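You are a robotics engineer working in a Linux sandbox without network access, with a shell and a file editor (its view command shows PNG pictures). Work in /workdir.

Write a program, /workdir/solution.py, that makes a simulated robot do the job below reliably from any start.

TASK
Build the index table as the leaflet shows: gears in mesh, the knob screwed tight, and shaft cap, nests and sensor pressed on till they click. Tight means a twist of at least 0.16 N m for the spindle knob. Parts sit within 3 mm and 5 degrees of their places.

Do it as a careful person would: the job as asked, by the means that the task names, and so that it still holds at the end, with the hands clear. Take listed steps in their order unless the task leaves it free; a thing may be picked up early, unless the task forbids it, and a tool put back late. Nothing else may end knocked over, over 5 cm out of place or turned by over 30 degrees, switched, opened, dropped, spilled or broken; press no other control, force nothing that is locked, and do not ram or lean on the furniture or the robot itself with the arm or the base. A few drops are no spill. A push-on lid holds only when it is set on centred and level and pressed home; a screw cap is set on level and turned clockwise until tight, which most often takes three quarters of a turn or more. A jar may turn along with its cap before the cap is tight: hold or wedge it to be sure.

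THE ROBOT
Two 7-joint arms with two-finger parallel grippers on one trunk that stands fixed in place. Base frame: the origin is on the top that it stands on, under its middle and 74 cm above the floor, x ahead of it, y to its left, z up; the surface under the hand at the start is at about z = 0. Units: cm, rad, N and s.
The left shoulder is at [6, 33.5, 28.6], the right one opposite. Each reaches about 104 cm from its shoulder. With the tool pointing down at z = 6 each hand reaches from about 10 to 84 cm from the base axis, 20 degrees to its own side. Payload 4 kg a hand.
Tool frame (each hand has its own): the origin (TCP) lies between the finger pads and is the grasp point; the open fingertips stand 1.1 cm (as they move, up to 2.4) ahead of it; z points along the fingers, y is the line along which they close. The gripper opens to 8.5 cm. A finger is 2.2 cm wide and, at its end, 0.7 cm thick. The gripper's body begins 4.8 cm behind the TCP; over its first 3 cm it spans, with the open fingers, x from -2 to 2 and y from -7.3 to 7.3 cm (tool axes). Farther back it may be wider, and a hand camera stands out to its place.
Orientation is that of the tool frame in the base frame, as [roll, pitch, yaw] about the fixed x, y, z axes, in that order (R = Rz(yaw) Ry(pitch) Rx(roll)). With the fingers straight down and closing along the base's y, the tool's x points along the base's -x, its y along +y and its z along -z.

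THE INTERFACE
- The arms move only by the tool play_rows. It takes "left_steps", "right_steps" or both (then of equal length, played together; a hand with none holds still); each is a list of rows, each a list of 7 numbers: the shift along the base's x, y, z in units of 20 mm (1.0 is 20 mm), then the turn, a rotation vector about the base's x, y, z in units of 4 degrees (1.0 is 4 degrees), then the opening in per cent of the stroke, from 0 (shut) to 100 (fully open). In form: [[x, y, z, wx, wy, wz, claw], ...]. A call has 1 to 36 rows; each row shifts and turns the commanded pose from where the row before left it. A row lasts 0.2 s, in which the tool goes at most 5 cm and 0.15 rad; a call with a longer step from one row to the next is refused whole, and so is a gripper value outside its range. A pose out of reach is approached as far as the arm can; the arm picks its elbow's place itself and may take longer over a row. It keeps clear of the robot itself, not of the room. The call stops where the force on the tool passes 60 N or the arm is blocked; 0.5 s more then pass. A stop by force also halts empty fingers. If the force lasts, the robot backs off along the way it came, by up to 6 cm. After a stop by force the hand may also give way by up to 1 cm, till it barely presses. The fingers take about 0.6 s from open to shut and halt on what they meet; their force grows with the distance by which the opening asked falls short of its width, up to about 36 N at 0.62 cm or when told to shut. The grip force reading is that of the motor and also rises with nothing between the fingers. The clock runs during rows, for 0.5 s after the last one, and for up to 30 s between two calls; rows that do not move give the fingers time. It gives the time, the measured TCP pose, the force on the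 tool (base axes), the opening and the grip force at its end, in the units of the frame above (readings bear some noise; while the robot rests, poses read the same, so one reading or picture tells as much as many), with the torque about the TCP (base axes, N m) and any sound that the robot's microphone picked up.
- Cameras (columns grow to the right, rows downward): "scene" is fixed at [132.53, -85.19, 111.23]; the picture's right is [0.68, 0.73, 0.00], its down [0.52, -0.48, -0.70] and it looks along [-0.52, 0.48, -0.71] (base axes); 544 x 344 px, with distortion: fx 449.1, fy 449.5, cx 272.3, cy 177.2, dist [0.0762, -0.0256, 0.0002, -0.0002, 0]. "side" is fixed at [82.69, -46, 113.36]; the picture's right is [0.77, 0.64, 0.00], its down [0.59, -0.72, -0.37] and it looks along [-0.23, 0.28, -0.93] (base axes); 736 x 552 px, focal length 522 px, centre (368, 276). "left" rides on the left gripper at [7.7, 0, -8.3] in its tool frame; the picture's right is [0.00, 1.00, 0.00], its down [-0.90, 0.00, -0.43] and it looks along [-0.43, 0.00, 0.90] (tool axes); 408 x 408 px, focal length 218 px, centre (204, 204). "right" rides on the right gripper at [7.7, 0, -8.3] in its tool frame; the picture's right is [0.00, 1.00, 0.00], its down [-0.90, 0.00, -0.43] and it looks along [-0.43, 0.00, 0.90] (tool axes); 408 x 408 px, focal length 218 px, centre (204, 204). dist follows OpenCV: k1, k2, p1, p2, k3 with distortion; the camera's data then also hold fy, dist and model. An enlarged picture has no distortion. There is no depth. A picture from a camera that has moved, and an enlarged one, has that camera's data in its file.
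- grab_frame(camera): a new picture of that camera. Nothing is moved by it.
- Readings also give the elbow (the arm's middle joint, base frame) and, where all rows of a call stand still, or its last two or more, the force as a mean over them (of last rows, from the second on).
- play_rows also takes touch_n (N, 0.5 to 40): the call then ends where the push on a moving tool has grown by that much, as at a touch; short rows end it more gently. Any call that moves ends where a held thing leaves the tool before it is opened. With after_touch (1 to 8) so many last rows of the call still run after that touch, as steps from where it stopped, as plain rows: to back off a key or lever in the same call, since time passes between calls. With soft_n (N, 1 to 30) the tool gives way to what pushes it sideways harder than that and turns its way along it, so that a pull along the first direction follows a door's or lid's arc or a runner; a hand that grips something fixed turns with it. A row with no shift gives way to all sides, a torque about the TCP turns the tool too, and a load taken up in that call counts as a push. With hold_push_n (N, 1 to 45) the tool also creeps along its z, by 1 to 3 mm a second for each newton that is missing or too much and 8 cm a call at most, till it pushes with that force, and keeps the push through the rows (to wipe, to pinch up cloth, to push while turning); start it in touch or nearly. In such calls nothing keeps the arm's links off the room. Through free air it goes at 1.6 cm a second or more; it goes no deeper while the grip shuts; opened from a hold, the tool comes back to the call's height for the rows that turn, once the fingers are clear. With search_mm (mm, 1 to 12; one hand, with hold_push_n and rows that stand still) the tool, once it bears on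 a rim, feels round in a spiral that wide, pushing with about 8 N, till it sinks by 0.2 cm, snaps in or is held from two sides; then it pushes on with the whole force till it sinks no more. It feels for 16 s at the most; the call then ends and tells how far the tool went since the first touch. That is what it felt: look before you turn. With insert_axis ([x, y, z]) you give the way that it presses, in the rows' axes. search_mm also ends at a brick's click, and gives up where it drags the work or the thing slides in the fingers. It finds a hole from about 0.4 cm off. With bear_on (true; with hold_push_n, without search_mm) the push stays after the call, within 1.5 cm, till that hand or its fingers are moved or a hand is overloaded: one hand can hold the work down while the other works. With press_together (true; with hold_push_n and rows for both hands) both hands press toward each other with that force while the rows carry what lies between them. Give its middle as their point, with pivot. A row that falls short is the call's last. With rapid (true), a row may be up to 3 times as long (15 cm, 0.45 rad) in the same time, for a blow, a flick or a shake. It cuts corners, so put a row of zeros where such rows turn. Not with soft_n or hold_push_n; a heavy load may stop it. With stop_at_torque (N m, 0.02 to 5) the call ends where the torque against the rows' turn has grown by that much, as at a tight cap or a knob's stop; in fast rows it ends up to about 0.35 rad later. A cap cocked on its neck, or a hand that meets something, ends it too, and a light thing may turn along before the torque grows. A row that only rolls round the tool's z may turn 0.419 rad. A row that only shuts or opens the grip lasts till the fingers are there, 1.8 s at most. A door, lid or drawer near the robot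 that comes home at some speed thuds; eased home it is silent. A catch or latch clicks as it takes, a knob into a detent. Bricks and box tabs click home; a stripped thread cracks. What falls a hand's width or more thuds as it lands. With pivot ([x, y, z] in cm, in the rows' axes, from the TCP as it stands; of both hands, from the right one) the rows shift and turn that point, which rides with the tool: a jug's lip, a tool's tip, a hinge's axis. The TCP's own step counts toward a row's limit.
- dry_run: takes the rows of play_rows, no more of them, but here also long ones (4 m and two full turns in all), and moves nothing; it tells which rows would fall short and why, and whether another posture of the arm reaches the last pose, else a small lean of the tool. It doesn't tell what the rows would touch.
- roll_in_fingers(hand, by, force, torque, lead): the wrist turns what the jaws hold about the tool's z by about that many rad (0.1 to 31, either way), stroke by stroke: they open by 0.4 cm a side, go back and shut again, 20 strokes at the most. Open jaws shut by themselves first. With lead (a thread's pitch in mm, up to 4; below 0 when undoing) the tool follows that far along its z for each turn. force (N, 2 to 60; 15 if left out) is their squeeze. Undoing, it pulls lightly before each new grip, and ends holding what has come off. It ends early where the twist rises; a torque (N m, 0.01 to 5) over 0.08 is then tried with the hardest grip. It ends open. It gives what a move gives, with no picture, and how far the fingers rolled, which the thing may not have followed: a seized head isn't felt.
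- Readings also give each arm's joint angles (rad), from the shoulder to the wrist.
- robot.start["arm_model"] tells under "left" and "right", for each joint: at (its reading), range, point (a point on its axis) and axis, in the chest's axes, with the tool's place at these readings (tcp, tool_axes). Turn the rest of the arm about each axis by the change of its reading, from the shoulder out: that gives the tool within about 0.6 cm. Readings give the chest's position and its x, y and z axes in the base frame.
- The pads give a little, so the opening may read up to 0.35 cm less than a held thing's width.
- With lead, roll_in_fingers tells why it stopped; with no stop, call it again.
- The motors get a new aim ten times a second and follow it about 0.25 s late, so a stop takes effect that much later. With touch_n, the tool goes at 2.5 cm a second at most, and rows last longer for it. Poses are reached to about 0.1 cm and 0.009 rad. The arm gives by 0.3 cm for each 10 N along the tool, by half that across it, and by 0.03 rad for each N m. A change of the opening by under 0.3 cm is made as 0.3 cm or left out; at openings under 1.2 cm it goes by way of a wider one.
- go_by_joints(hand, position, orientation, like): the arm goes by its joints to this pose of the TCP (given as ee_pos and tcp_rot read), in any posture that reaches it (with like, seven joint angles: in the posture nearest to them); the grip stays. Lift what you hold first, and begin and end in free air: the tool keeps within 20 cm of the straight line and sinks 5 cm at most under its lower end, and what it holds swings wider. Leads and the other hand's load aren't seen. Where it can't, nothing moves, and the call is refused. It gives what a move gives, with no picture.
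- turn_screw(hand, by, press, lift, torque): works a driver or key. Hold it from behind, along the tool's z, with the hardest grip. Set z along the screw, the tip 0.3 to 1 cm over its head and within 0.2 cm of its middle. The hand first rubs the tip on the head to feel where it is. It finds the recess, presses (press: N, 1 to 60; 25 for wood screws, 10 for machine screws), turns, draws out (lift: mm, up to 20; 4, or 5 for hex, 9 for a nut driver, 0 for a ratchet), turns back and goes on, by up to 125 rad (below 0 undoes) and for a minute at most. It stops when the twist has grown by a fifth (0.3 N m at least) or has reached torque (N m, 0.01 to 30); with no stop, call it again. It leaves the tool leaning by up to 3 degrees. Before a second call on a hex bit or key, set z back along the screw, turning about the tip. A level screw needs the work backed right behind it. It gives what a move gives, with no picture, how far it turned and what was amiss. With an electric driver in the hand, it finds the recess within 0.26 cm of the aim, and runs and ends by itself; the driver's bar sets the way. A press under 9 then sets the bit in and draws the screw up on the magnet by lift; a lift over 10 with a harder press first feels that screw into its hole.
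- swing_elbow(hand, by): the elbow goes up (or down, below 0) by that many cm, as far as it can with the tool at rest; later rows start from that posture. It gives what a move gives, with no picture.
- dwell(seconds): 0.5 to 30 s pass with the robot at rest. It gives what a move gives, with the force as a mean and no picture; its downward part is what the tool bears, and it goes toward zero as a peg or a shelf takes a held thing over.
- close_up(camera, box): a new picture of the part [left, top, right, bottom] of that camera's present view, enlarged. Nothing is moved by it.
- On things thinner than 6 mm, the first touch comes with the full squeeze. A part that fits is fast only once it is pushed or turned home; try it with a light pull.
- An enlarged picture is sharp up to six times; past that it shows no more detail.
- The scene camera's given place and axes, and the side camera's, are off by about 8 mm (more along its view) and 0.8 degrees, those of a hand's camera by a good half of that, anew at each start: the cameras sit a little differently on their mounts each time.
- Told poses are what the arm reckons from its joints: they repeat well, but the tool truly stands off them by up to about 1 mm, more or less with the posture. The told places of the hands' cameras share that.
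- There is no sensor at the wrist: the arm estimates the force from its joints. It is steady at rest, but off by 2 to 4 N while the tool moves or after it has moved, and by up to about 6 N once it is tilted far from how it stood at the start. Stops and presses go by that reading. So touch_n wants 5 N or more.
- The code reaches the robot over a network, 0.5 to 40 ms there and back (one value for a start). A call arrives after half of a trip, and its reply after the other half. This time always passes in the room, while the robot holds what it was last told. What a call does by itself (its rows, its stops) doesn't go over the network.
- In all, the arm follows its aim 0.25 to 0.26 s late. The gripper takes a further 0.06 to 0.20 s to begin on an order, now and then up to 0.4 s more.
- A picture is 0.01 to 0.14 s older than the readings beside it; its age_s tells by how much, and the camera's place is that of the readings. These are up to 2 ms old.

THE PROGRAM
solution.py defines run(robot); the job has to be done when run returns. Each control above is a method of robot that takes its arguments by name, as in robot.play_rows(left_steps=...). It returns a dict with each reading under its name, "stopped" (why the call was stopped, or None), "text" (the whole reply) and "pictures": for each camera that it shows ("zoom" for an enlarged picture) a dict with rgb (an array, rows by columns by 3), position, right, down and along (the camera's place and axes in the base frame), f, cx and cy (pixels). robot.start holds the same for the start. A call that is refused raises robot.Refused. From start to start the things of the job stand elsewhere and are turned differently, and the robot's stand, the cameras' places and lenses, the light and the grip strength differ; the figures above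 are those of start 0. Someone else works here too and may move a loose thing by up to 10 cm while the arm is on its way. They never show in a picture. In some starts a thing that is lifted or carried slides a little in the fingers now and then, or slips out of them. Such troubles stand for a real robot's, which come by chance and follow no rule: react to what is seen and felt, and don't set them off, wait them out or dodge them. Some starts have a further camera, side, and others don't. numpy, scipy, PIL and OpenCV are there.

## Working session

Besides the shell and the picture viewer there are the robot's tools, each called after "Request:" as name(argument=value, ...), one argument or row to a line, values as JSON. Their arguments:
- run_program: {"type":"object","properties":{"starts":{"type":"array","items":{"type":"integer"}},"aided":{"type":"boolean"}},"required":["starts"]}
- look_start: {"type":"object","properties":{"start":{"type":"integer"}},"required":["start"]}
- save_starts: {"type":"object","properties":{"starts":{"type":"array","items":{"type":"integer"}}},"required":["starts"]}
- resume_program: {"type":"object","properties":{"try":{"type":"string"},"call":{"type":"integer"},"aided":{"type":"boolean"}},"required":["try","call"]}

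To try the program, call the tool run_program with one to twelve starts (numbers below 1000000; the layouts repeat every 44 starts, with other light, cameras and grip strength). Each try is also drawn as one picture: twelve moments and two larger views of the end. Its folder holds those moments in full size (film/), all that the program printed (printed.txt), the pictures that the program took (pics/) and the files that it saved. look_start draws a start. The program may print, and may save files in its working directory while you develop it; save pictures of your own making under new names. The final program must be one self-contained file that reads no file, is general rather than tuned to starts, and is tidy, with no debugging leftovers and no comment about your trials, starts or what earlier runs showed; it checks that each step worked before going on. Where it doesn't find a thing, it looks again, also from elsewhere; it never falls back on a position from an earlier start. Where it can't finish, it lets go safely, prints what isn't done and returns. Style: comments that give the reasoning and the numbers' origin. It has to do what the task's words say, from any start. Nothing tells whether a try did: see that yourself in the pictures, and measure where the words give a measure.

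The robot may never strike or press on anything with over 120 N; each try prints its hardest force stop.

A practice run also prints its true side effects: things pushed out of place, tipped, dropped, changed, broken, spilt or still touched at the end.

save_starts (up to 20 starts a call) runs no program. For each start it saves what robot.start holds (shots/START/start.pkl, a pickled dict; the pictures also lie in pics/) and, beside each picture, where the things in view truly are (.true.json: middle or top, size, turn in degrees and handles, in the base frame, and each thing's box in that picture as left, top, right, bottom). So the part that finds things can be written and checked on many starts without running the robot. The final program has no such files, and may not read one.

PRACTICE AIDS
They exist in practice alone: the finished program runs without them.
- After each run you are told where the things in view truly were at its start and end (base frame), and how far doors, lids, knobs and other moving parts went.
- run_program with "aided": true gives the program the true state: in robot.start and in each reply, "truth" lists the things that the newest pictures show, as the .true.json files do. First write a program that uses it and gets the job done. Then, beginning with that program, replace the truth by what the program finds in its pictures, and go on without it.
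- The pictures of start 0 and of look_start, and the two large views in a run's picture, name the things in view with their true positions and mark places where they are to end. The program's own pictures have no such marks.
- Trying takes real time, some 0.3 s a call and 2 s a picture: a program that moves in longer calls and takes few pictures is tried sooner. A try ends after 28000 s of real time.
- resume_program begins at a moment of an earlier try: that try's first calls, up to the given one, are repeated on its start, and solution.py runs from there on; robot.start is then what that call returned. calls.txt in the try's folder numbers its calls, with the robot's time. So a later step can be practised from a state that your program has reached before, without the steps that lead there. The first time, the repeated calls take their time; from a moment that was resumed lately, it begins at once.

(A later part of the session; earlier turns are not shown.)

```bash
cd /workdir; cat src/10_head.py
```

```text
"""Builds the index table in the leaflet's order: bearing, large gear, small gear, shaft cap,
index disc, collar, spindle knob, four nests, position sensor.

The bolted base plate and the leaflet are found in the first pictures. Each hand camera is then
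calibrated on the plate, because its told place is some 5 mm off and the parts fit with 0.4 mm
of play. Parts are found and measured by fitting their known edges to enlarged pictures. A part
is set on with the fingers straight down; one that no arm can take so is first moved, with the
fingers leaning, to a free spot. Lengths are in cm, angles in rad, forces in N.
"""
import heapq
from dataclasses import dataclass, field

import cv2
import numpy as np
from scipy.optimize import least_squares
from scipy.spatial.transform import Rotation

UP = np.array([0.0, 0.0, 1.0])


class Trouble(Exception):
    """A step did not work out."""


# ---------------------------------------------------------------- geometry

def spin(axis, angle):
    """Rotation matrices about a unit axis, for one angle or an array of them."""
    x, y, z = axis
    cross = np.array([[0.0, -z, y], [z, 0.0, -x], [-y, x, 0.0]])
    angle = np.asarray(angle, float)[..., None, None]
    return np.eye(3) + np.sin(angle) * cross + (1 - np.cos(angle)) * (cross @ cross)


def wrap(angle, period=2 * np.pi):
    return (angle + period / 2) % period - period / 2


def norm(vectors):
    return np.linalg.norm(vectors, axis=-1)


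def grid(*axes):
    return np.stack(np.meshgrid(*axes, indexing="ij"), -1).reshape(-1, len(axes))


def span(half, step):
    return np.arange(-round(half / step), round(half / step) + 1) * step


@dataclass
class Pose:
    at: np.ndarray
    axes: np.ndarray = field(default_factory=lambda: np.eye(3))

    @staticmethod
    def flat(x, y, z=0.0, yaw=0.0):
        return Pose(np.array([x, y, z], float), spin(UP, yaw))

    def __call__(self, points):
        return np.asarray(points, float) @ self.axes.T + self.at

    def __mul__(self, other):
        return Pose(self(other.at), self.axes @ other.axes)

    def inverse(self):
        return Pose(-self.at @ self.axes, self.axes.T)

    def moved(self, shift, turn=(0, 0, 0)):
        """Shifted, and turned about its own origin, both in the outer frame's axes."""
        return Pose(self.at + shift, Rotation.from_rotvec(turn).as_matrix() @ self.axes)

    @property
    def yaw(self):
        return np.arctan2(self.axes[1, 0], self.axes[0, 0])

    @property
    def tilt(self):
        return np.arccos(np.clip(self.axes[2, 2], -1, 1))


def fingers_down(heading, lean=0.0):
    """Tool axes with the hand camera looking toward the heading. A lean above 0 swings the
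    fingertips that way and the camera down; the fingers always close along a level line."""
    return spin(UP, heading) @ spin((0, 1, 0), -np.asarray(lean)) @ np.diag([-1.0, 1.0, -1.0])


def box(low, high):
    """A convex solid as rows of (outward normal, offset)."""
    return np.c_[np.vstack([np.eye(3), -np.eye(3)]), np.r_[high, -np.array(low, float)]]


def placed_solid(solid, pose):
    normals = solid[:, :3] @ pose.axes.T
    return np.c_[normals, solid[:, 3] + normals @ pose.at]


# ---------------------------------------------------------------- what the things look like
# A wire is a set of samples on a thing's sharp edges: for each its point, its tangent and the
# direction from which it can be seen. All sizes were measured in calibrated close-ups.

def ring(radius, z, centre=(0, 0), outward=0.0, upward=1.0):
    angle = np.linspace(0, 2 * np.pi, int(np.clip(24 * radius, 16, 72)), endpoint=False)
    out = np.c_[np.cos(angle), np.sin(angle), 0 * angle]
    return np.stack([radius * out + [*centre, z], np.cross(UP, out), outward * out + upward * UP], 1)


def line(start, end, count, facing=UP):
    start, along = np.array(start, float), np.subtract(end, start)
    points = start + along * ((np.arange(count) + 1) / (count + 1))[:, None]
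    return np.stack(np.broadcast_arrays(points, along / norm(along), np.array(facing, float)), 1)


def outline(corners, z, count):
    return np.vstack([line((*a, z), (*b, z), count) for a, b in zip(corners, np.roll(corners, -1, 0))])


def square(half, z):
    return outline(half * np.array([(1, 1), (-1, 1), (-1, -1), (1, -1)]), z, 8)


def placed_wire(wire, pose):
    moved = wire @ pose.axes.T
    moved[:, 0] += pose.at
    return moved


def teeth(count, flank, z, first, samples):
    """Both flanks of each tooth; flank lists (radius, half width) from the root to the tip."""
    tooth = np.vstack([line((r0, side * w0, z), (r1, side * w1, z), samples)
                       for side in (1, -1) for (r0, w0), (r1, w1) in zip(flank, flank[1:])])
    return np.vstack([tooth @ spin(UP, first + 2 * np.pi * k / count).T for k in range(count)])


LARGE_TEETH, SMALL_TEETH = 44, 14
PEGS = np.array([(5.3, 0.0), (0.0, 5.3), (-5.3, 0.0), (0.0, -5.3)])
SHAFT = (7.3, 0.0)      # in the plate's frame: origin under the spindle, x toward the short shaft
STUD = (-7.5, -6.0)
PLATE_TOP, SPINDLE_TOP, SHAFT_TOP, STUD_TOP = 3.0, 11.6, 6.05, 4.52
PLATE_CORNERS = np.array([(-9.25, -7.73), (12.23, -7.73), (12.23, 7.73), (-9.25, 7.73)])
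BENCH_LOW, BENCH_HIGH = np.array([-61.5, -33.5]), np.array([68.5, 46.5])
PLATE_MARKS = np.vstack([
    *(ring(0.34, 3.04, screw) for screw in [(-8.3, 6.8), (11.3, 6.8), (11.3, -6.8)]),
    ring(1.18, 3.76, SHAFT, -1, 0), ring(1.18, PLATE_TOP, SHAFT, 1, 0),
    ring(0.3, SHAFT_TOP, SHAFT), ring(0.5, STUD_TOP, STUD), ring(0.3, SPINDLE_TOP)])
PLATE_WIRE = np.vstack([outline(PLATE_CORNERS, PLATE_TOP, 20), PLATE_MARKS])
PLATE_SOLIDS = [box((-9.5, -8, -1), (12.5, 8, PLATE_TOP)), box((-11.7, -3.3, -1), (14.7, 3.3, 0.6)),
                box((5.4, 7, -1), (9.2, 14, 3.6))]      # body, feet, motor

# The leaflet is a board 42 wide that leans back by 19.3 over a height of 26.5.
LEAFLET_CORNERS = np.array([(-21, -9.65, 0), (21, -9.65, 0), (21, 9.0, 26.5), (-21, 9.0, 26.5)])
LEAFLET_FRONT = np.array([0, -26.5, 18.65]) / np.hypot(26.5, 18.65)
LEAFLET_SOLID = np.vstack([box((-21, -9.65, -1), (21, 9.65, 26.5)),
                           [*LEAFLET_FRONT, LEAFLET_FRONT @ LEAFLET_CORNERS[0]]])
LEAFLET_WIRE = np.vstack([line(a, b, 30, LEAFLET_FRONT)
                          for a, b in zip(LEAFLET_CORNERS, np.roll(LEAFLET_CORNERS, -1, 0))])

# Colours as the (lowest, highest) log ratios red : green and blue : green, counted from the
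# bench top's own; that takes out each camera's brightness and colour cast.
COLOURS = {"grey": ((0.14, -0.06), (0.40, 0.32)), "yellow": ((0.15, -2.5), (0.65, -0.13)),
           "red": ((0.55, -0.6), (3.0, 0.4)), "blue": ((-2.5, 0.36), (0.08, 1.3)),
           "teal": ((-2.5, 0.03), (-0.08, 0.30)), "bench": ((-0.1, -0.1), (0.1, 0.08)),
           "room": ((-0.9, -2.5), (0.12, -0.25))}


@dataclass(frozen=True, eq=False)
class Kind:
    name: str
    colour: str
    wire: np.ndarray
    body: tuple             # stacked cylinders as (radius, top), from the foot up
    width: float            # where the fingers take it
    floor: float            # the fingertips stay above this height
    period: float = 0.0     # turn after which it looks the same; 0 for a round part
    count: int = 1

    @property
    def radius(self):
        return self.body[0][0]

    @property
    def height(self):
        return self.body[-1][1]


BEARING = Kind("bearing", "grey", np.vstack([ring(r, 1.0) for r in (1.8, 1.44, 0.945, 0.72)]),
               ((1.8, 1.0),), 3.6, 0.0)
LARGE_GEAR = Kind("large gear", "grey", np.vstack([
    teeth(LARGE_TEETH, [(5.2, 0.25), (5.5, 0.17), (5.75, 0.08)], 0.9, np.pi / LARGE_TEETH, 1),
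    ring(1.7, 3.1, outward=0.6), square(1.0, 5.1), ring(0.65, 5.1)]),
    ((5.75, 0.9), (1.7, 3.1), (1.42, 5.1)), 3.4, 1.1, np.pi / 2)
SMALL_GEAR = Kind("small gear", "yellow", np.vstack([
    teeth(SMALL_TEETH, [(1.45, 0.176), (1.75, 0.17), (2.01, 0.065)], 1.4, 0.0, 2), ring(0.44, 1.4)]),
    ((2.0, 1.4),), 4.0, 0.0, 2 * np.pi / SMALL_TEETH)
CAP = Kind("shaft cap", "blue", np.vstack([
    ring(0.75, 1.4), ring(0.9, 1.25, outward=1), ring(0.9, 0.0, outward=1, upward=-0.1)]),
    ((0.9, 1.4),), 1.8, 0.0)
DISC = Kind("index disc", "red", np.vstack([
    ring(7.5, 0.78), ring(2.06, 2.3), square(1.046, 2.3), *(ring(0.3, 1.53, peg) for peg in PEGS)]),
    ((7.5, 0.8), (2.06, 2.3)), 4.1, 0.8, np.pi / 2)
COLLAR = Kind("collar", "yellow", np.vstack([ring(1.6, 1.05), ring(0.72, 1.05), ring(0.64, 0.97, outward=-1)]),
              ((1.6, 1.05),), 3.2, 0.0)
KNOB = Kind("spindle knob", "grey", np.vstack([ring(1.4, 1.9), ring(1.59, 1.7, outward=1)]),
            ((1.6, 1.9),), 3.2, 0.0)
NEST = Kind("nest", "grey", np.vstack([ring(2.0, 1.8), ring(1.68, 1.8), ring(0.43, 0.72, outward=-1)]),
            ((2.0, 1.8),), 4.0, 0.0, count=4)
SENSOR = Kind("position sensor", "teal", np.vstack([
    ring(0.75, 4.6), ring(0.9, 4.45, outward=1), ring(0.9, 3.35, outward=1, upward=-0.1),
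    ring(1.0, 1.0, outward=1, upward=0)]), ((1.0, 4.6),), 1.8, 2.0)
KINDS = [BEARING, LARGE_GEAR, SMALL_GEAR, CAP, DISC, COLLAR, KNOB, NEST, SENSOR]


@dataclass(eq=False)
class Part:
    kind: Kind
    pose: Pose
```

```bash
cd /workdir; cat src/20_vision.py
```

```text
# ---------------------------------------------------------------- pictures

class View:
    """A picture with its camera. mount corrects the camera's told place: a shift and a rotation
    vector in the camera's own axes. balls and solids are what may stand in the line of sight."""

    def __init__(self, picture, mount=np.zeros(6), balls=np.zeros((0, 4)), solids=(), bench_tint=None):
        self.rgb, self.balls, self.solids = np.asarray(picture["rgb"]), balls, list(solids)
        u, _, vt = np.linalg.svd(np.array([picture["right"], picture["down"], picture["along"]]).T)
        self.told = Pose(np.array(picture["position"], float), u @ vt)
        self.focal = np.array([picture["f"], picture.get("fy", picture["f"])])
        self.centre = np.array([picture["cx"], picture["cy"]]) - 0.5     # pixel centres are whole numbers
        self.radial = picture.get("dist", (0.0, 0.0))[:2]
        self.size = np.array(self.rgb.shape[1::-1])
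        self.smooth = cv2.GaussianBlur(self.rgb.astype(np.float32), (0, 0), 0.9)
        self.mount(mount)
        # The offset of 6 grey levels keeps the grain of dark pixels from passing for colour.
        logs = np.log(cv2.GaussianBlur(self.smooth, (0, 0), 0.6) + 6)
        tint = logs[..., ::2] - logs[..., 1:2]
        if bench_tint is None:
            # The bench top is the picture's main pale green, near (-0.25, -0.16) in any light.
            bench_tint = np.array([-0.25, -0.16])
            for reach in (0.17, 0.1, 0.06):
                near = (norm(tint - bench_tint) < reach) & (logs[..., 1] > np.log(45))
                if near.mean() > 0.02:
                    bench_tint = np.median(tint[near], 0)
        self.bench_tint, self.tint = bench_tint, tint - bench_tint

    def mount(self, mount):
        self.pose = self.told * Pose(mount[:3], Rotation.from_rotvec(mount[3:]).as_matrix())

    def _bulge(self, plane):
        r2 = np.minimum((plane ** 2).sum(-1, keepdims=True), 1.5)
        return 1 + self.radial[0] * r2 + self.radial[1] * r2 ** 2

    def pixel(self, points):
        local = (points - self.pose.at) @ self.pose.axes
        plane = local[..., :2] / np.maximum(local[..., 2:], 1e-3)
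        return (plane * self._bulge(plane) if any(self.radial) else plane) * self.focal + self.centre

    def ray(self, pixels):
        plane = bent = (pixels - self.centre) / self.focal
        for _ in range(4 * any(self.radial)):
            plane = bent / self._bulge(plane)
        rays = np.concatenate([plane, np.ones_like(plane[..., :1])], -1) @ self.pose.axes.T
        return rays / norm(rays)[..., None]

    def ground(self, pixels, z):
        rays = self.ray(pixels)
        return self.pose.at + rays * (z - self.pose.at[2]) / np.minimum(rays[..., 2:], -1e-3)

    def scale(self, point):
        """Pixels to the cm at a point."""
        return self.focal[0] / max((point - self.pose.at) @ self.pose.axes[:, 2], 1.0)

    def inside(self, pixels, border=0):
        return ((pixels >= border) & (pixels <= self.size - 1 - border)).all(-1)

    def sees(self, points):
        return self.inside(self.pixel(points), 3) & in_sight(self.pose.at, points, self.balls, self.solids)

    def coloured(self, colour):
        low, high = COLOURS[colour]
        return ((self.tint > low) & (self.tint < high)).all(-1)

    def sample(self, image, points):
        """The image's values at the points' pixels, 0 outside the picture."""
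        pixels = np.clip(self.pixel(points), -1, self.size).round().astype(int) + 1
        return np.pad(image, 1)[pixels[..., 1], pixels[..., 0]]

    def open_pixels(self, z):
        """The pixels whose sight reaches down to the height z; worked out on a coarser raster."""
        columns, rows = (np.linspace(1, n - 2, n // 3) for n in self.size)
        points = self.ground(grid(rows, columns)[:, ::-1], z)
        free = in_sight(self.pose.at, points, self.balls, self.solids).reshape(len(rows), -1)
        return cv2.resize(free.astype(np.uint8), tuple(map(int, self.size))) > 0

    def shown(self, wire):
        """Which samples of a placed wire face this camera, unhidden."""
        return ((wire[:, 2] * (self.pose.at - wire[:, 0])).sum(1) > 0) & self.sees(wire[:, 0])

    def across(self, wire):
        """The samples' pixels, and the picture's unit vectors along and across their edges."""
        pixels = self.pixel(wire[:, 0])
        along = self.pixel(wire[:, 0] + 0.01 * wire[:, 1]) - pixels
        along /= norm(along)[:, None] + 1e-9
        return pixels, along, along[:, ::-1] * (1, -1)

    def edges(self, wire, reach):
        """For each sample the nearby edge across it, within reach pixels: its pixel, its normal
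        and whether there is one. Colour edges count as much as those of brightness."""
        pixels, along, normal = self.across(wire)
        steps = span(reach + 1, 0.5)
        profile = 0
        for side in (-1.5, 0, 1.5):
            spots = (pixels + side * along)[:, None] + steps[:, None] * normal[:, None]
            spots = np.clip(spots, -9, 9999).astype(np.float32)
            profile = profile + cv2.remap(self.smooth, spots[..., 0], spots[..., 1], cv2.INTER_CUBIC) / 3
        slope = norm(profile[:, 2:] - profile[:, :-2])
        middle, steps = slope[:, 1:-1], steps[2:-2]
        peaks = (middle >= slope[:, 2:]) & (middle > slope[:, :-2]) & (middle > 2.5)    # above the grain
        worth = peaks * np.sqrt(middle) * np.exp(-0.7 * (steps / reach) ** 2)
        best, each = worth.argmax(1), np.arange(len(wire))
        before, peak, after = (slope[each, best + k] for k in range(3))
        offset = steps[best] + 0.25 * (before - after) / np.minimum(before - 2 * peak + after, -1e-6)
        found = (worth.max(1) > 0) & self.inside(pixels, reach + 2)
        return pixels + np.where(found, offset, 0)[:, None] * normal, normal, found

    def support(self, wire):
        """The share of a placed wire's visible samples that lie on an edge, and their number.
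        Grain alone gives about 0.2, a true fit over 0.7."""
        wire = wire[self.shown(wire)]
        if len(wire) < 8:
            return 0.0, 0
        pixels, _, found = self.edges(wire, 4)
        return float(np.mean(found & (norm(pixels - self.pixel(wire[:, 0])) < 1.0))), len(wire)

    def search(self, wire, pose, half, step, turns=(0.0,), axes=np.eye(3)[:2]):
        """The best pose on a raster round a guess, shifted along two axes and turned about its
        own z: the one whose samples meet the most contrast across their edges and not along them."""
        sigma = max(0.6 * step * self.scale(pose.at), 0.6)
        blurred = cv2.GaussianBlur(self.smooth, (0, 0), sigma)
        gx, gy = (cv2.Sobel(blurred, -1, *order) * np.hypot(sigma, 1) / 8 for order in ((1, 0), (0, 1)))
        # Doubled angles make an edge's two polarities alike; 3 grey levels is a faint edge.
        power = (gx ** 2 + gy ** 2).sum(-1)
        weight = 1 / (power + 3 * np.sqrt(power) + 1)
        cos2, sin2 = (gx ** 2 - gy ** 2).sum(-1) * weight, (2 * gx * gy).sum(-1) * weight
        field_ = np.pad(cos2 + 1j * sin2, 1)
        shifts = grid(span(half, step), span(half, step)) @ axes
        best = (-np.inf, pose)
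        for turn in turns:
            turned = pose * Pose.flat(0, 0, 0, turn)
            placed = placed_wire(wire, turned)
            placed = placed[self.shown(placed)]
            if len(placed) < 8:
                continue
            normal = self.across(placed)[2] @ (1, -1j)
            pixels = np.clip(self.pixel(placed[:, 0] + shifts[:, None]), -1, self.size).round().astype(int) + 1
            score = (field_[pixels[..., 1], pixels[..., 0]] * normal ** 2).real.mean(1)
            if score.max() > best[0]:
                best = (score.max(), turned.moved(shifts[score.argmax()]))
        return best[1]


def in_sight(eye, points, balls, solids):
    """Whether the lines from the eye to the points miss all balls (x, y, z, radius) and solids."""
    rays = points - eye
    length = norm(rays)
    rays = (rays / length[:, None]).astype(np.float32)
    centres = (balls[:, :3] - eye).astype(np.float32)
    outside = (centres ** 2).sum(1) - balls[:, 3] ** 2
    ahead = rays @ centres[outside > 0].T
    free = ~((ahead > np.sqrt(outside[outside > 0])) & (ahead < length[:, None] + balls[outside > 0, 3])).any(1)
    for solid in solids:
        rate = rays @ solid[:, :3].T
        meets = (solid[:, 3] - solid[:, :3] @ eye) / np.where(np.abs(rate) < 1e-9, 1e-9, rate)
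        enters, leaves = np.where(rate < 0, meets, 0).max(1), np.where(rate >= 0, meets, np.inf).min(1)
        free &= ~((enters < leaves) & (enters < length - 0.3))
    return free


def fit_edges(views, wire_of, spread, reaches=(5, 3, 2)):
    """The parameters that lay wire_of(parameters, view) on the views' edges. They start at 0 and
    are expected within spread; a robust loss drops samples that caught a shadow or a glint."""
    spread = np.array(spread, float)
    values = np.zeros(len(spread))
    for reach in reaches:
        matches = []
        for view in views:
            wire = wire_of(values, view)
            pixels, normal, found = view.edges(wire, reach)
            use = found & view.shown(wire)
            matches.append((view, use, pixels[use], normal[use]))

        def misfit(trial):
            errors = []
            for view, use, pixels, normal in matches:
                points = wire_of(trial, view)[use, 0]
                errors.append(((view.pixel(points) - pixels) * normal).sum(1) * 4 / reach)
            errors = np.concatenate(errors)
            return np.r_[np.sign(errors) * np.sqrt(np.log1p(errors ** 2)), trial / spread]

        values = least_squares(misfit, values, x_scale=spread, max_nfev=12).x
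    return values


def refine(views, wire, pose, spread, reaches=(5, 3, 2)):
    """A pose fitted to the edges; spread is how far it may be off: a shift, then a turn."""
    values = fit_edges(views, lambda v, _: placed_wire(wire, pose.moved(v[:3], v[3:])), spread, reaches)
    return pose.moved(values[:3], values[3:])


FIXED = 1e-4      # the spread of a parameter that is known


def match_part(view, kind, guess, half):
    """A part's pose on the level of the guess and within half of it, and how well it fits."""
    pose, turns = guess, (0.0,)
    if kind is SMALL_GEAR:
        turns = np.arange(6) * kind.period / 6
    if kind is LARGE_GEAR:      # its teeth first, then the tooth that the square points at
        pitch = 2 * np.pi / LARGE_TEETH
        pose = view.search(np.vstack([ring(5.4, 0.9), kind.wire[-56:]]), pose, half, 0.25)
        pose = view.search(kind.wire, pose, min(half, 0.7), 0.1, np.arange(6) * pitch / 6)
        pose = view.search(square(1.0, 5.1), pose, 0.2, 0.1, np.arange(LARGE_TEETH // 4) * pitch)
        half, turns = 0.2, span(pitch / 6, pitch / 6)
    if kind is DISC:            # its rim first, then the turn of the pegs and the square
        pose = view.search(ring(7.5, 0.78), pose, half, 0.2)
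        half, turns = 0.3, np.arange(60) * kind.period / 60
    pose = view.search(kind.wire, pose, half, 0.1, turns)
    pose = refine([view], kind.wire, pose, (0.3, 0.3, FIXED, FIXED, FIXED, 0.1 if kind.period else FIXED))
    return pose, view.support(placed_wire(kind.wire, pose))[0]


def shows_colour(view, kind, pose):
    """Whether the part's upper face, just inside its wire, has the colour of its kind."""
    radius, top = kind.body[0]
    return view.sample(view.coloured(kind.colour), pose(ring(0.65 * radius, top)[:, 0])).mean() > 0.4


def find_plate(views):
    """The plate's pose, to about 2 cm, from wide pictures: a grey rectangle with bench top round
    it, bolted at a known place on a bench of known outline, which also tells front from back."""
    cells = span(160, 1.0)
    bench_evidence = plate_evidence = 0
    for view in views:
        floor = np.c_[grid(cells, cells), np.zeros(len(cells) ** 2)]
        bench, clear = view.coloured("bench").astype(np.float32), view.open_pixels(0)
        bench_evidence = bench_evidence + view.sample(clear * (bench - view.coloured("room")), floor)
        plate_evidence = plate_evidence + view.sample(clear * (view.coloured("grey") - bench), floor + PLATE_TOP * UP)
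    maps = [np.clip(e, -1.5, 1.5).reshape(len(cells), -1).astype(np.float32)
            for e in (bench_evidence, plate_evidence)]
    offsets = grid(span(90, 1.0), span(90, 1.0))
    best = (-np.inf, None)
    for yaw in np.radians(np.arange(0, 360, 2.0)):
        local, score = offsets @ spin(UP, yaw)[:2, :2], 0
        for evidence, low, high, band in ((maps[0], BENCH_LOW, BENCH_HIGH, 6), (maps[1], *PLATE_CORNERS[::2], 4)):
            depth = np.minimum(local - low, high - local).min(1)
            pattern = (np.sign(depth) * (np.abs(depth) < band)).reshape(181, 181).astype(np.float32)
            score = score + cv2.matchTemplate(evidence, pattern / np.abs(pattern).sum(), cv2.TM_CCORR)
        if score.max() > best[0]:
            x, y = np.unravel_index(score.argmax(), score.shape)
            best = (score.max(), Pose.flat(cells[x + 90], cells[y + 90], 0, yaw))
    return best[1], best[0]


def find_leaflet(views, plate):
    """The leaflet's pose, on the half of the bench behind the plate: a board without any green,
    with the green of the bench or the wall all round its edge."""
    centre = LEAFLET_CORNERS.mean(0)
    edge = LEAFLET_WIRE[::3, 0]
    outward = np.cross(LEAFLET_WIRE[::3, 1], LEAFLET_FRONT)
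    points = np.vstack([edge - 1.2 * outward, (edge + centre) / 2, edge + 1.2 * outward])
    signs = np.repeat([1, 0.5, -1], len(edge))
    paper = [view.open_pixels(0) * np.where(view.coloured("bench") | view.coloured("room"), -1, 1) for view in views]
    shifts = np.c_[grid(span(45, 1.0), np.arange(15, 42, 1.0)), np.zeros(91 * 27)]
    best = (-np.inf, None)
    for yaw in span(0.6, 0.04):
        spots = plate(points @ spin(UP, yaw).T + shifts[:, None])
        score = sum(view.sample(image, spots) @ signs for view, image in zip(views, paper)) / np.abs(signs).sum()
        if score.max() > best[0]:
            best = (score.max(), plate * Pose.flat(*shifts[score.argmax()], yaw))
    return best[1], best[0]
```

```bash
cd /workdir; cat src/30_body.py; cat dev/t1.py; cat dev/truth.py; cat dev/tile.py; cat solution.py | head -150
```

```text
# ---------------------------------------------------------------- the robot's shape and reach

CAMERA = Pose(np.array([7.7, 0.0, -8.3]), np.array([[0, 1, 0], [-0.9026, 0, -0.4304], [-0.4304, 0, 0.9026]]).T)
FULL_GAP = 8.5

# The trunk as balls (x, y, z, radius): its foot, the clamp on it and the pole that leans back.
TRUNK = np.array([(0, 0, 2, 5.6), (0, 0, 7, 5.2), *((x, 0, 11, 3.8) for x in (4, 0, -4, -8)),
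                  *((-0.29 * (z - 12), 0, z, 3.2) for z in range(14, 90, 4))], float)

# The arm as (link, height with the arm stretched upright, radius); the joints' housings are the thick spots.
ARM_BALLS = np.array([(0, 3, 5.2), (0, 8, 5.2), (0, 13, 5.0), (0, 18, 5.2), (0, 23, 6.2), (0, 28.6, 7.4),
                      (1, 35, 6.8), (1, 42, 5.8), (2, 49.6, 5.2), (2, 57, 5.8), (2, 64, 6.8), (2, 70.7, 7.6),
                      (3, 77, 6.6), (3, 84, 5.2), (4, 91.5, 4.6), (4, 97, 5.4), (4, 102.1, 6.4),
                      (5, 107, 5.4), (5, 112, 4.2), (6, 116.5, 4.2), (6, 121, 4.2), (6, 124.5, 3.9)])
COLUMN = 6      # so many of them stand still however the arm moves


def tip_ahead(gap):
    """How far the fingertips stand ahead of the TCP: they swing on links 5.7 long, from 1.1 ahead
    when open to 2.4 when shut."""
    return 1.1 + 0.93 * (np.sqrt(5.7 ** 2 - (gap / 2 - 0.5) ** 2) - 4.3)


def hand_balls(gap):
    """The hand in the tool's frame: first the wrist's module and the camera, then the fingers
    from their links down to the pads."""
    tip, half = tip_ahead(gap), gap / 2
    balls = [(5.6, y, -15.3, 2.3) for y in (-3, 0, 3)] + [(8.6, 0, -9.8, 2.4)]
    for side in (1, -1):
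        balls += [(0, side * 3.6, -7.5, 2.5), (0, side * (3.2 + 0.5 * half), tip - 7.4, 2.1),
                  (0, side * (2.0 + 0.8 * half), tip - 5.4, 2.0), (0, side * (half + 1.3), tip - 3.6, 1.6)]
        for x in (-0.7, 0, 0.7):
            balls += [(x, side * (half + 0.9), tip - back, 0.8) for back in (2.4, 1.5)]
            balls += [(x, side * (half + 0.4), tip - 0.45, 0.45)]
    return np.array(balls)


class Chain:
    """An arm's kinematics, from the told model turned back to all joints at 0."""

    def __init__(self, start, side):
        model = start["arm_model"][side]
        chest = Pose(np.array(start["chest position"], float), np.array(start["chest axes"], float).T)
        self.axis = np.array(model["axis"]) @ chest.axes.T
        self.axis /= norm(self.axis)[:, None]
        self.point, self.limits = chest(model["point"]), np.array(model["range"])
        turns, shifts = (part[0] for part in self.links(-np.array([model["at"]])))
        self.axis = np.einsum("kij,kj->ki", turns, self.axis)
        self.point = np.einsum("kij,kj->ki", turns, self.point) + shifts
        self.tool = Pose(shifts[6], turns[6]) * chest * Pose(np.array(model["tcp"]), np.array(model["tool_axes"]).T)
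        self.shoulder = np.r_[self.point[0, :2], self.point[1, 2]]

    def links(self, joints):
        turn, shift, turns, shifts = np.eye(3)[None], np.zeros((1, 3)), [], []
        for axis, point, angle in zip(self.axis, self.point, joints.T):
            own = spin(axis, angle)
            shift = shift + np.einsum("nij,nj->ni", turn, point - own @ point)
            turn = turn @ own
            turns.append(turn)
            shifts.append(shift)
        return np.stack(turns, 1), np.stack(shifts, 1)

    def forward(self, joints):
        turns, shifts = self.links(np.atleast_2d(joints))
        return turns[:, 6] @ self.tool.at + shifts[:, 6], turns[:, 6] @ self.tool.axes

    def inverse(self, places, axes):
        """Joints for tool poses, and which poses are in reach. The third joint is kept at 0, so
        the elbow stands straight above the line from shoulder to wrist: clear of things on the
        bench and of the walls. A closed form, then Newton steps for the links' small offsets."""
        places, axes = np.broadcast_arrays(np.reshape(places, (-1, 3, 1)), np.reshape(axes, (-1, 3, 3)))
        places = places[..., 0]
        upper, fore = np.diff(self.point[[1, 3, 5], 2])
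        wrist = places - (self.tool.at[2] - self.point[5, 2]) * axes[:, :, 2] - self.shoulder
        q = np.zeros((len(wrist), 7))
        bend = ((wrist ** 2).sum(1) - upper ** 2 - fore ** 2) / (2 * upper * fore)
        q[:, 0] = np.arctan2(wrist[:, 1], wrist[:, 0])
        q[:, 3] = np.arccos(np.clip(bend, -1, 0.99))
        q[:, 1] = (np.arctan2(norm(wrist[:, :2]), wrist[:, 2])
                   - np.arctan2(fore * np.sin(q[:, 3]), upper + fore * np.cos(q[:, 3])))
        rest = (spin(UP, q[:, 0]) @ spin((0, 1, 0), q[:, 1] + q[:, 3])).transpose(0, 2, 1) @ axes @ self.tool.axes.T
        way = np.where(rest[:, 0, 2] >= 0, 1, -1)
        q[:, 4] = np.arctan2(way * rest[:, 1, 2], way * rest[:, 0, 2])
        q[:, 5] = way * np.arccos(np.clip(rest[:, 2, 2], -1, 1))
        q[:, 6] = np.arctan2(way * rest[:, 2, 1], -way * rest[:, 2, 0])
        q *= np.sign(self.axis[:, 1] + self.axis[:, 2])
        for _ in range(4):
            turns, shifts = self.links(q)
            tip = turns[:, 6] @ self.tool.at + shifts[:, 6]
            left = axes @ (turns[:, 6] @ self.tool.axes).transpose(0, 2, 1)
            error = np.c_[places - tip, 15 * (left - left.transpose(0, 2, 1))[:, (2, 0, 1), (1, 2, 0)]]
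            about = np.einsum("nkij,kj->nki", turns, self.axis)
            through = np.einsum("nkij,kj->nki", turns, self.point) + shifts
            effect = np.concatenate([np.cross(about, tip[:, None] - through), 30 * about], 2)
            effect[:, 2] = 0
            step = effect @ np.linalg.solve(effect.transpose(0, 2, 1) @ effect + 0.5 * np.eye(6), error[..., None])
            q += np.clip(step[..., 0], -0.3, 0.3)
        # A nearly straight elbow or wrist makes small tool moves into large joint moves.
        usable = (self.slack(q) > 0.08) & (q[:, 3] > 0.3) & ((np.abs(q[:, 5]) > 0.2) | (np.abs(q[:, 4]) < 0.5))
        return q, (norm(error) < 0.1) & usable

    def slack(self, joints):
        return np.minimum(joints - self.limits[:, 0], self.limits[:, 1] - joints).min(-1)

    def balls(self, joints, in_tool):
        """Balls round the arm, and those given in the tool's frame, for each set of joints."""
        turns, shifts = self.links(np.atleast_2d(joints))
        link = np.r_[ARM_BALLS[:, 0].astype(int), np.full(len(in_tool), 6)]
        upright = np.vstack([self.point[0] * (1, 1, 0) + ARM_BALLS[:, 1:2] * UP, self.tool(in_tool[:, :3])])
        centres = np.einsum("nkij,kj->nki", turns[:, link], upright) + shifts[:, link]
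        radii = np.broadcast_to(np.r_[ARM_BALLS[:, 2], in_tool[:, 3]], centres.shape[:2])
        return np.dstack([centres, radii])


from core import *
import pickle,time,sys
from truth import truth
np.set_printoptions(precision=1,suppress=True)
out={}
for s in range(44):
    d=pickle.load(open(f'/workdir/shots/{s}/start.pkl','rb'))
    B=np.vstack([TRUNK]+[Chain(d,h).balls(np.array(d[h+'_joint angles']),hand_balls(8.5))[0] for h in ('left','right')])
    L=[x for x in truth(s) if x['name']=='leaflet'][0]; line_=f'{s:2d}'
    for cams in (['scene','side','left','right'],['scene','left','right']):
        t=time.time()
        V=[View(d['pictures'][c],balls=B+[0,0,0,1.0 if c in('scene','side') else .4]) for c in cams]
        P,sc=find_plate(V); t1=time.time(); Lf,sl=find_leaflet(V,P)
        line_+=f' | {P.at[:2]} {np.degrees(P.yaw):.0f} {sc:.2f} leaf err {(Lf.at-L["centre"])[:2]} {np.degrees(wrap(Lf.yaw-np.radians(L["yaw"]))):.0f} {sl:.2f}'
        if len(cams)==4: out[s]=(P.at,P.yaw); rel=P.inverse()(L['centre'])[:2]
    print(line_,rel,f'{t1-t:.1f} {time.time()-t1:.1f}')
pickle.dump(out,open('plates.pkl','wb'))
import json,glob,pickle,numpy as np
def truth(s):
    out=[]
    for c in ['side','scene','right','left']:
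        try: t=json.load(open(f'/workdir/shots/{s}/pics/000_{c}.true.json'))['things']
        except FileNotFoundError: continue
        for x in t:
            if not any(x['name']==o['name'] and np.allclose(x['centre'],o['centre']) for o in out): out.append(x)
    return out
if __name__=='__main__':
    for s in range(44):
        t=truth(s)
        d=pickle.load(open(f'/workdir/shots/{s}/start.pkl','rb'))
        print(s,len(t),list(d['pictures']),d['pictures']['scene']['position'],d['pictures'].get('side',{}).get('position'),d['left_ee_pos'],d['right_ee_pos'])
        print('    ','; '.join(f"{x['name'].split()[-1] if 'gear' not in x['name'] else x['name'][:5]} {x['centre'][0]:.0f},{x['centre'][1]:.0f}"+(f" T{x['tilt']}" if x['tilt'] else '')+(f" y{x['yaw']}" if x['name']=='leaflet' else '') for x in t))
import cv2,numpy as np,sys
n=int(sys.argv[1]); fs=sys.argv[2:]
ims=[]
for f in fs:
    im=cv2.imread(f)
    if im is None: continue
    cv2.putText(im,f.split('/')[-1][:-4],(3,14),0,0.45,(255,255,255),1)
    ims.append(im)
H=max(i.shape[0] for i in ims);W=max(i.shape[1] for i in ims)
rows=(len(ims)+n-1)//n
o=np.zeros((H*rows,W*n,3),np.uint8)
for k,i in enumerate(ims): o[k//n*H:k//n*H+i.shape[0],k%n*W:k%n*W+i.shape[1]]=i
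cv2.imwrite('/workdir/dev/a.png',o)
import numpy as np, cv2, pickle, time
from scipy.spatial.transform import Rotation as Rot
def down(yaw,tilt=0.0):
    # tool pointing down; yaw = direction in which the camera looks
    return Rot.from_euler('z',yaw).as_matrix()@Rot.from_euler('y',-tilt).as_matrix()@np.diag([-1.,1,-1])
class A:
    def __init__(s,robot,h):
        s.r=robot;s.h=h;s.st=robot.start;s.g=100;s.log=[]
    @property
    def p(s): return np.array(s.st[s.h+'_ee_pos'])
    @property
    def R(s): return Rot.from_euler('xyz',s.st[s.h+'_tcp_rot']).as_matrix()
    @property
    def q(s): return np.array(s.st[s.h+'_joint angles'])
    @property
    def F(s): return np.array(s.st[s.h+'_wrist_force'])
    def rows(s,rows,**k):
        s.st=s.r.play_rows(**{s.h+'_steps':[[float(x) for x in r] for r in rows]},**k); return s.st
    def move(s,p=None,R=None,g=None,v=4.0,**k):
        if g is not None: s.g=g
        d=np.zeros(3) if p is None else np.array(p)-s.p
        w=np.zeros(3) if R is None else Rot.from_matrix(R@s.R.T).as_rotvec()
        n=int(max(1,np.ceil(np.linalg.norm(d)/v),np.ceil(np.linalg.norm(w)/0.14)))
        row=list(d/n/2)+list(np.degrees(w)/n/4)+[s.g]
        while n>0:
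            s.rows([row]*min(n,36),**k); n-=36
            if s.st['stopped']: print('STOP',s.st['stopped']);break
        return s.st
    def joints(s,p,R,like=None):
        k={} if like is None else dict(like=[float(x) for x in like])
        s.st=s.r.go_by_joints(hand=s.h,position=[float(x) for x in p],orientation=[float(x) for x in Rot.from_matrix(R).as_euler('xyz')],**k); return s.st
    def pic(s,name=None):
        r=s.r.grab_frame(camera=s.h); P=r['pictures'][s.h]; s.last=r
        if name: s.keep(name,P)
        return P
    def keep(s,name,P):
        P=dict(P);P['tcp']=s.p;P['R']=s.R;P['q']=s.q;P['gap']=s.st[s.h+'_finger_gap']
        cv2.imwrite(name+'.png',P['rgb'][:,:,::-1]); pickle.dump(P,open(name+'.pkl','wb'))
    def zoom(s,X,rad,name=None):
        C=np.array([[0,1,0],[-0.9026,0,-0.4304],[-0.4304,0,0.9026]])
        c=C@(s.R.T@(np.array(X)-s.p)-[7.7,0,-8.3])
        u=204+217.5*c[:2]/c[2]; h=max(34,217.5*rad/c[2]); u=np.clip(u,h,408-h)
        r=s.r.close_up(camera=s.h,box=[int(round(x)) for x in (u[0]-h,u[1]-h,u[0]+h,u[1]+h)]); s.last=r
        P=r['pictures']['zoom']
        if name: s.keep(name,P)
        return P
    def show(s,t=''):
        h=s.h;st=s.st
        print(t,'t',st['time'],'p',st[h+'_ee_pos'],'r',st[h+'_tcp_rot'],'F',st[h+'_wrist_force'],'T',st[h+'_ft_torque'],'gap',st[h+'_finger_gap'],st[h+'_grip_force'],'q',st[h+'_joint angles'],'el',st[h+'_elbow'],st['stopped'])
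def turn(axis,a):
    a=np.asarray(a,float)[...,None,None]; x,y,z=axis
    K=np.array([[0,-z,y],[z,0,-x],[-y,x,0.]])
    return np.eye(3)+np.sin(a)*K+(1-np.cos(a))*(K@K)
class Chain:
    def __init__(s,start,h):
        m=start['arm_model'][h]; A=np.array(start['chest axes']).T; o=np.array(start['chest position'])
        s.axis=np.array(m['axis'])@A.T; s.axis/=np.linalg.norm(s.axis,axis=1,keepdims=True)
        s.point=np.array(m['point'])@A.T+o; s.tcp=A@m['tcp']+o; s.tool=A@np.array(m['tool_axes']).T
        s.lim=np.array(m['range'])
        R,t=s.frames(-np.array(m['at'])[None]); R,t=R[0],t[0]
        s.axis=np.einsum('kij,kj->ki',R,s.axis); s.point=np.einsum('kij,kj->ki',R,s.point)+t
        s.tcp=R[6]@s.tcp+t[6]; s.tool=R[6]@s.tool
        s.sign=np.sign(s.axis[:,1]+s.axis[:,2])
        s.shoulder=np.r_[s.point[0,:2],s.point[1,2]]
    def frames(s,q):
        R=np.eye(3)[None]; t=np.zeros((1,3)); Rs=[];ts=[]
        for k in range(7):
            T=turn(s.axis[k],q[:,k]); t=t+np.einsum('nij,nj->ni',R,s.point[k]-T@s.point[k]); R=R@T
            Rs.append(R);ts.append(t)
        return np.stack(Rs,1),np.stack(ts,1)
    def fk(s,q):
        R,t=s.frames(q); return R[:,6]@s.tcp+t[:,6],R[:,6]@s.tool
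    def ik(s,p,R,swivel=0.0):
        p=np.atleast_2d(p); R=R.reshape(-1,3,3)
        a=s.point[3,2]-s.point[1,2]; b=s.point[5,2]-s.point[3,2]; L=s.tcp[2]-s.point[5,2]
        w=p-L*R[:,:,2]-s.shoulder; r=np.hypot(w[:,0],w[:,1])
        q=np.zeros((len(w),7))
        q[:,0]=np.arctan2(w[:,1],w[:,0])-np.arcsin(np.clip((s.point[5,1]-s.point[0,1])/r,-1,1))
        q[:,3]=np.arccos(np.clip(((w**2).sum(1)-a*a-b*b)/(2*a*b),-1,0.99))
        q[:,1]=np.arctan2(r,w[:,2])-np.arctan2(b*np.sin(q[:,3]),a+b*np.cos(q[:,3]))
        M=(turn((0,0,1),q[:,0])@turn((0,1,0),q[:,1]+q[:,3])).transpose(0,2,1)@R@s.tool.T
        k=np.where(M[:,0,2]>=0,1,-1)
        q[:,4]=np.arctan2(k*M[:,1,2],k*M[:,0,2]); q[:,5]=k*np.arccos(np.clip(M[:,2,2],-1,1)); q[:,6]=np.arctan2(k*M[:,2,1],-k*M[:,2,0])
        q*=s.sign; q[:,2]=swivel
        for _ in range(8):
            Rs,ts=s.frames(q); tip=Rs[:,6]@s.tcp+ts[:,6]
            e=np.hstack([p-tip,30*Rot.from_matrix(R@(Rs[:,6]@s.tool).transpose(0,2,1)).as_rotvec()])
            ax=np.einsum('nkij,kj->nki',Rs,s.axis); pt=np.einsum('nkij,kj->nki',Rs,s.point)+ts
            J=np.concatenate([np.cross(ax,tip[:,None]-pt),30*ax],2); J[:,2]=0
            q+=np.clip((J@np.linalg.solve(J.transpose(0,2,1)@J+0.5*np.eye(6),e[...,None]))[...,0],-.4,.4)
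        return q,(np.linalg.norm(e,axis=1)<0.05)&((q>s.lim[:,0]+.05)&(q<s.lim[:,1]-.05)).all(1)
def run(robot):
    a=A(robot,'right'); l=A(robot,'left'); c=Chain(robot.start,'right'); cl=Chain(robot.start,'left')
    def go(p,R,a=a,c=c):
        q,ok=c.ik(np.array(p,float),R)
        if not ok[0]: print('no ik',p,q); return False
        t=time.time(); t1=a.st['time']
        try: a.joints(p,R,q[0])
        except robot.Refused as e: print('refused',e); return False
        print('go real %.1f sim %.1f'%(time.time()-t,a.st['time']-t1),'dp',(a.p-p).round(2),'dr',Rot.from_matrix(a.R@R.T).as_rotvec().round(3),'dq',(a.q-q[0]).round(2),a.st['stopped']); return True
    def look(X,dist,yaw,tilt):
        R=down(yaw,tilt); ray=R@[-np.sin(.3),0,np.cos(.3)]
        return go(np.array(X)-ray*dist-R@[7.7,0,-8.3],R)
    go([36,22,30],down(2.8),l,cl)
    v=robot.start['pictures']['side']
    S=np.array([59.5,-4.5,4]); 
    k=0
    for yaw,tilt in [(1.2,-.3),(2.2,-.3),(-2.8,-.3),(-1.5,-.3),(-0.2,-.3),(-0.1,0.5),(1.2,0.6),(1.8,0.8)]:
        if look(S,30,yaw,tilt):
            t=time.time(); a.zoom(S,15,f'b{k}'); print('zoom',time.time()-t); a.zoom(S+[0,0,3],5,f's{k}')
        k+=1
    go([55,-20,25],down(1.5))
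    for n,X,rad,yaw in [('large', [78.9, 0.2, 2.6], 7, 1.1), ('sensor', [71.9, -19.4, 2.3], 3, 1.2), ('knob', [58.0, -19.6, 1.0], 2.5, 1.2), ('cap', [68.7, -13.0, 0.7], 2, 1.5), ('small', [47.3, -21.1, 0.7], 3, 1.2), ('disc', [33.2, 2.3, 1.2], 8, 1.7)]:
        for j,tilt in enumerate([-.1,.75]):
            if look(X,25,yaw,tilt): a.zoom(X,rad,f'{n}{j}')
    go([40,-15,25],down(2.8,0.8)); a.pic('trunk0')
    go([40,-25,40],down(2.6,1.3)); a.pic('trunk1')
    go([35,-25,25],down(2.3,0.8)); a.pic('trunk2')
    go([55,-35,15],down(2.5))
    for g in [100,50,20,0]:
        a.rows([[0,0,0,0,0,0,g]]*2); a.show(g); a.pic(f'f{g}'); a.zoom(a.p,4,f'fz{g}')
    for cam,box in [('scene',[200,0,440,150]),('side',[400,0,736,300])]:
        v=robot.start['pictures'][cam]; cc=np.array([v['right'],v['down'],v['along']])@(a.p+[0,0,14]-v['position']); u=cc[:2]/cc[2]*v['f']+[v['cx'],v['cy']]; h=18*v['f']/cc[2]; a.keep('hand_'+cam,robot.close_up(camera=cam,box=[int(x) for x in (max(0,u[0]-h),max(0,u[1]-h),u[0]+h,u[1]+h)])['pictures']['zoom'])
```

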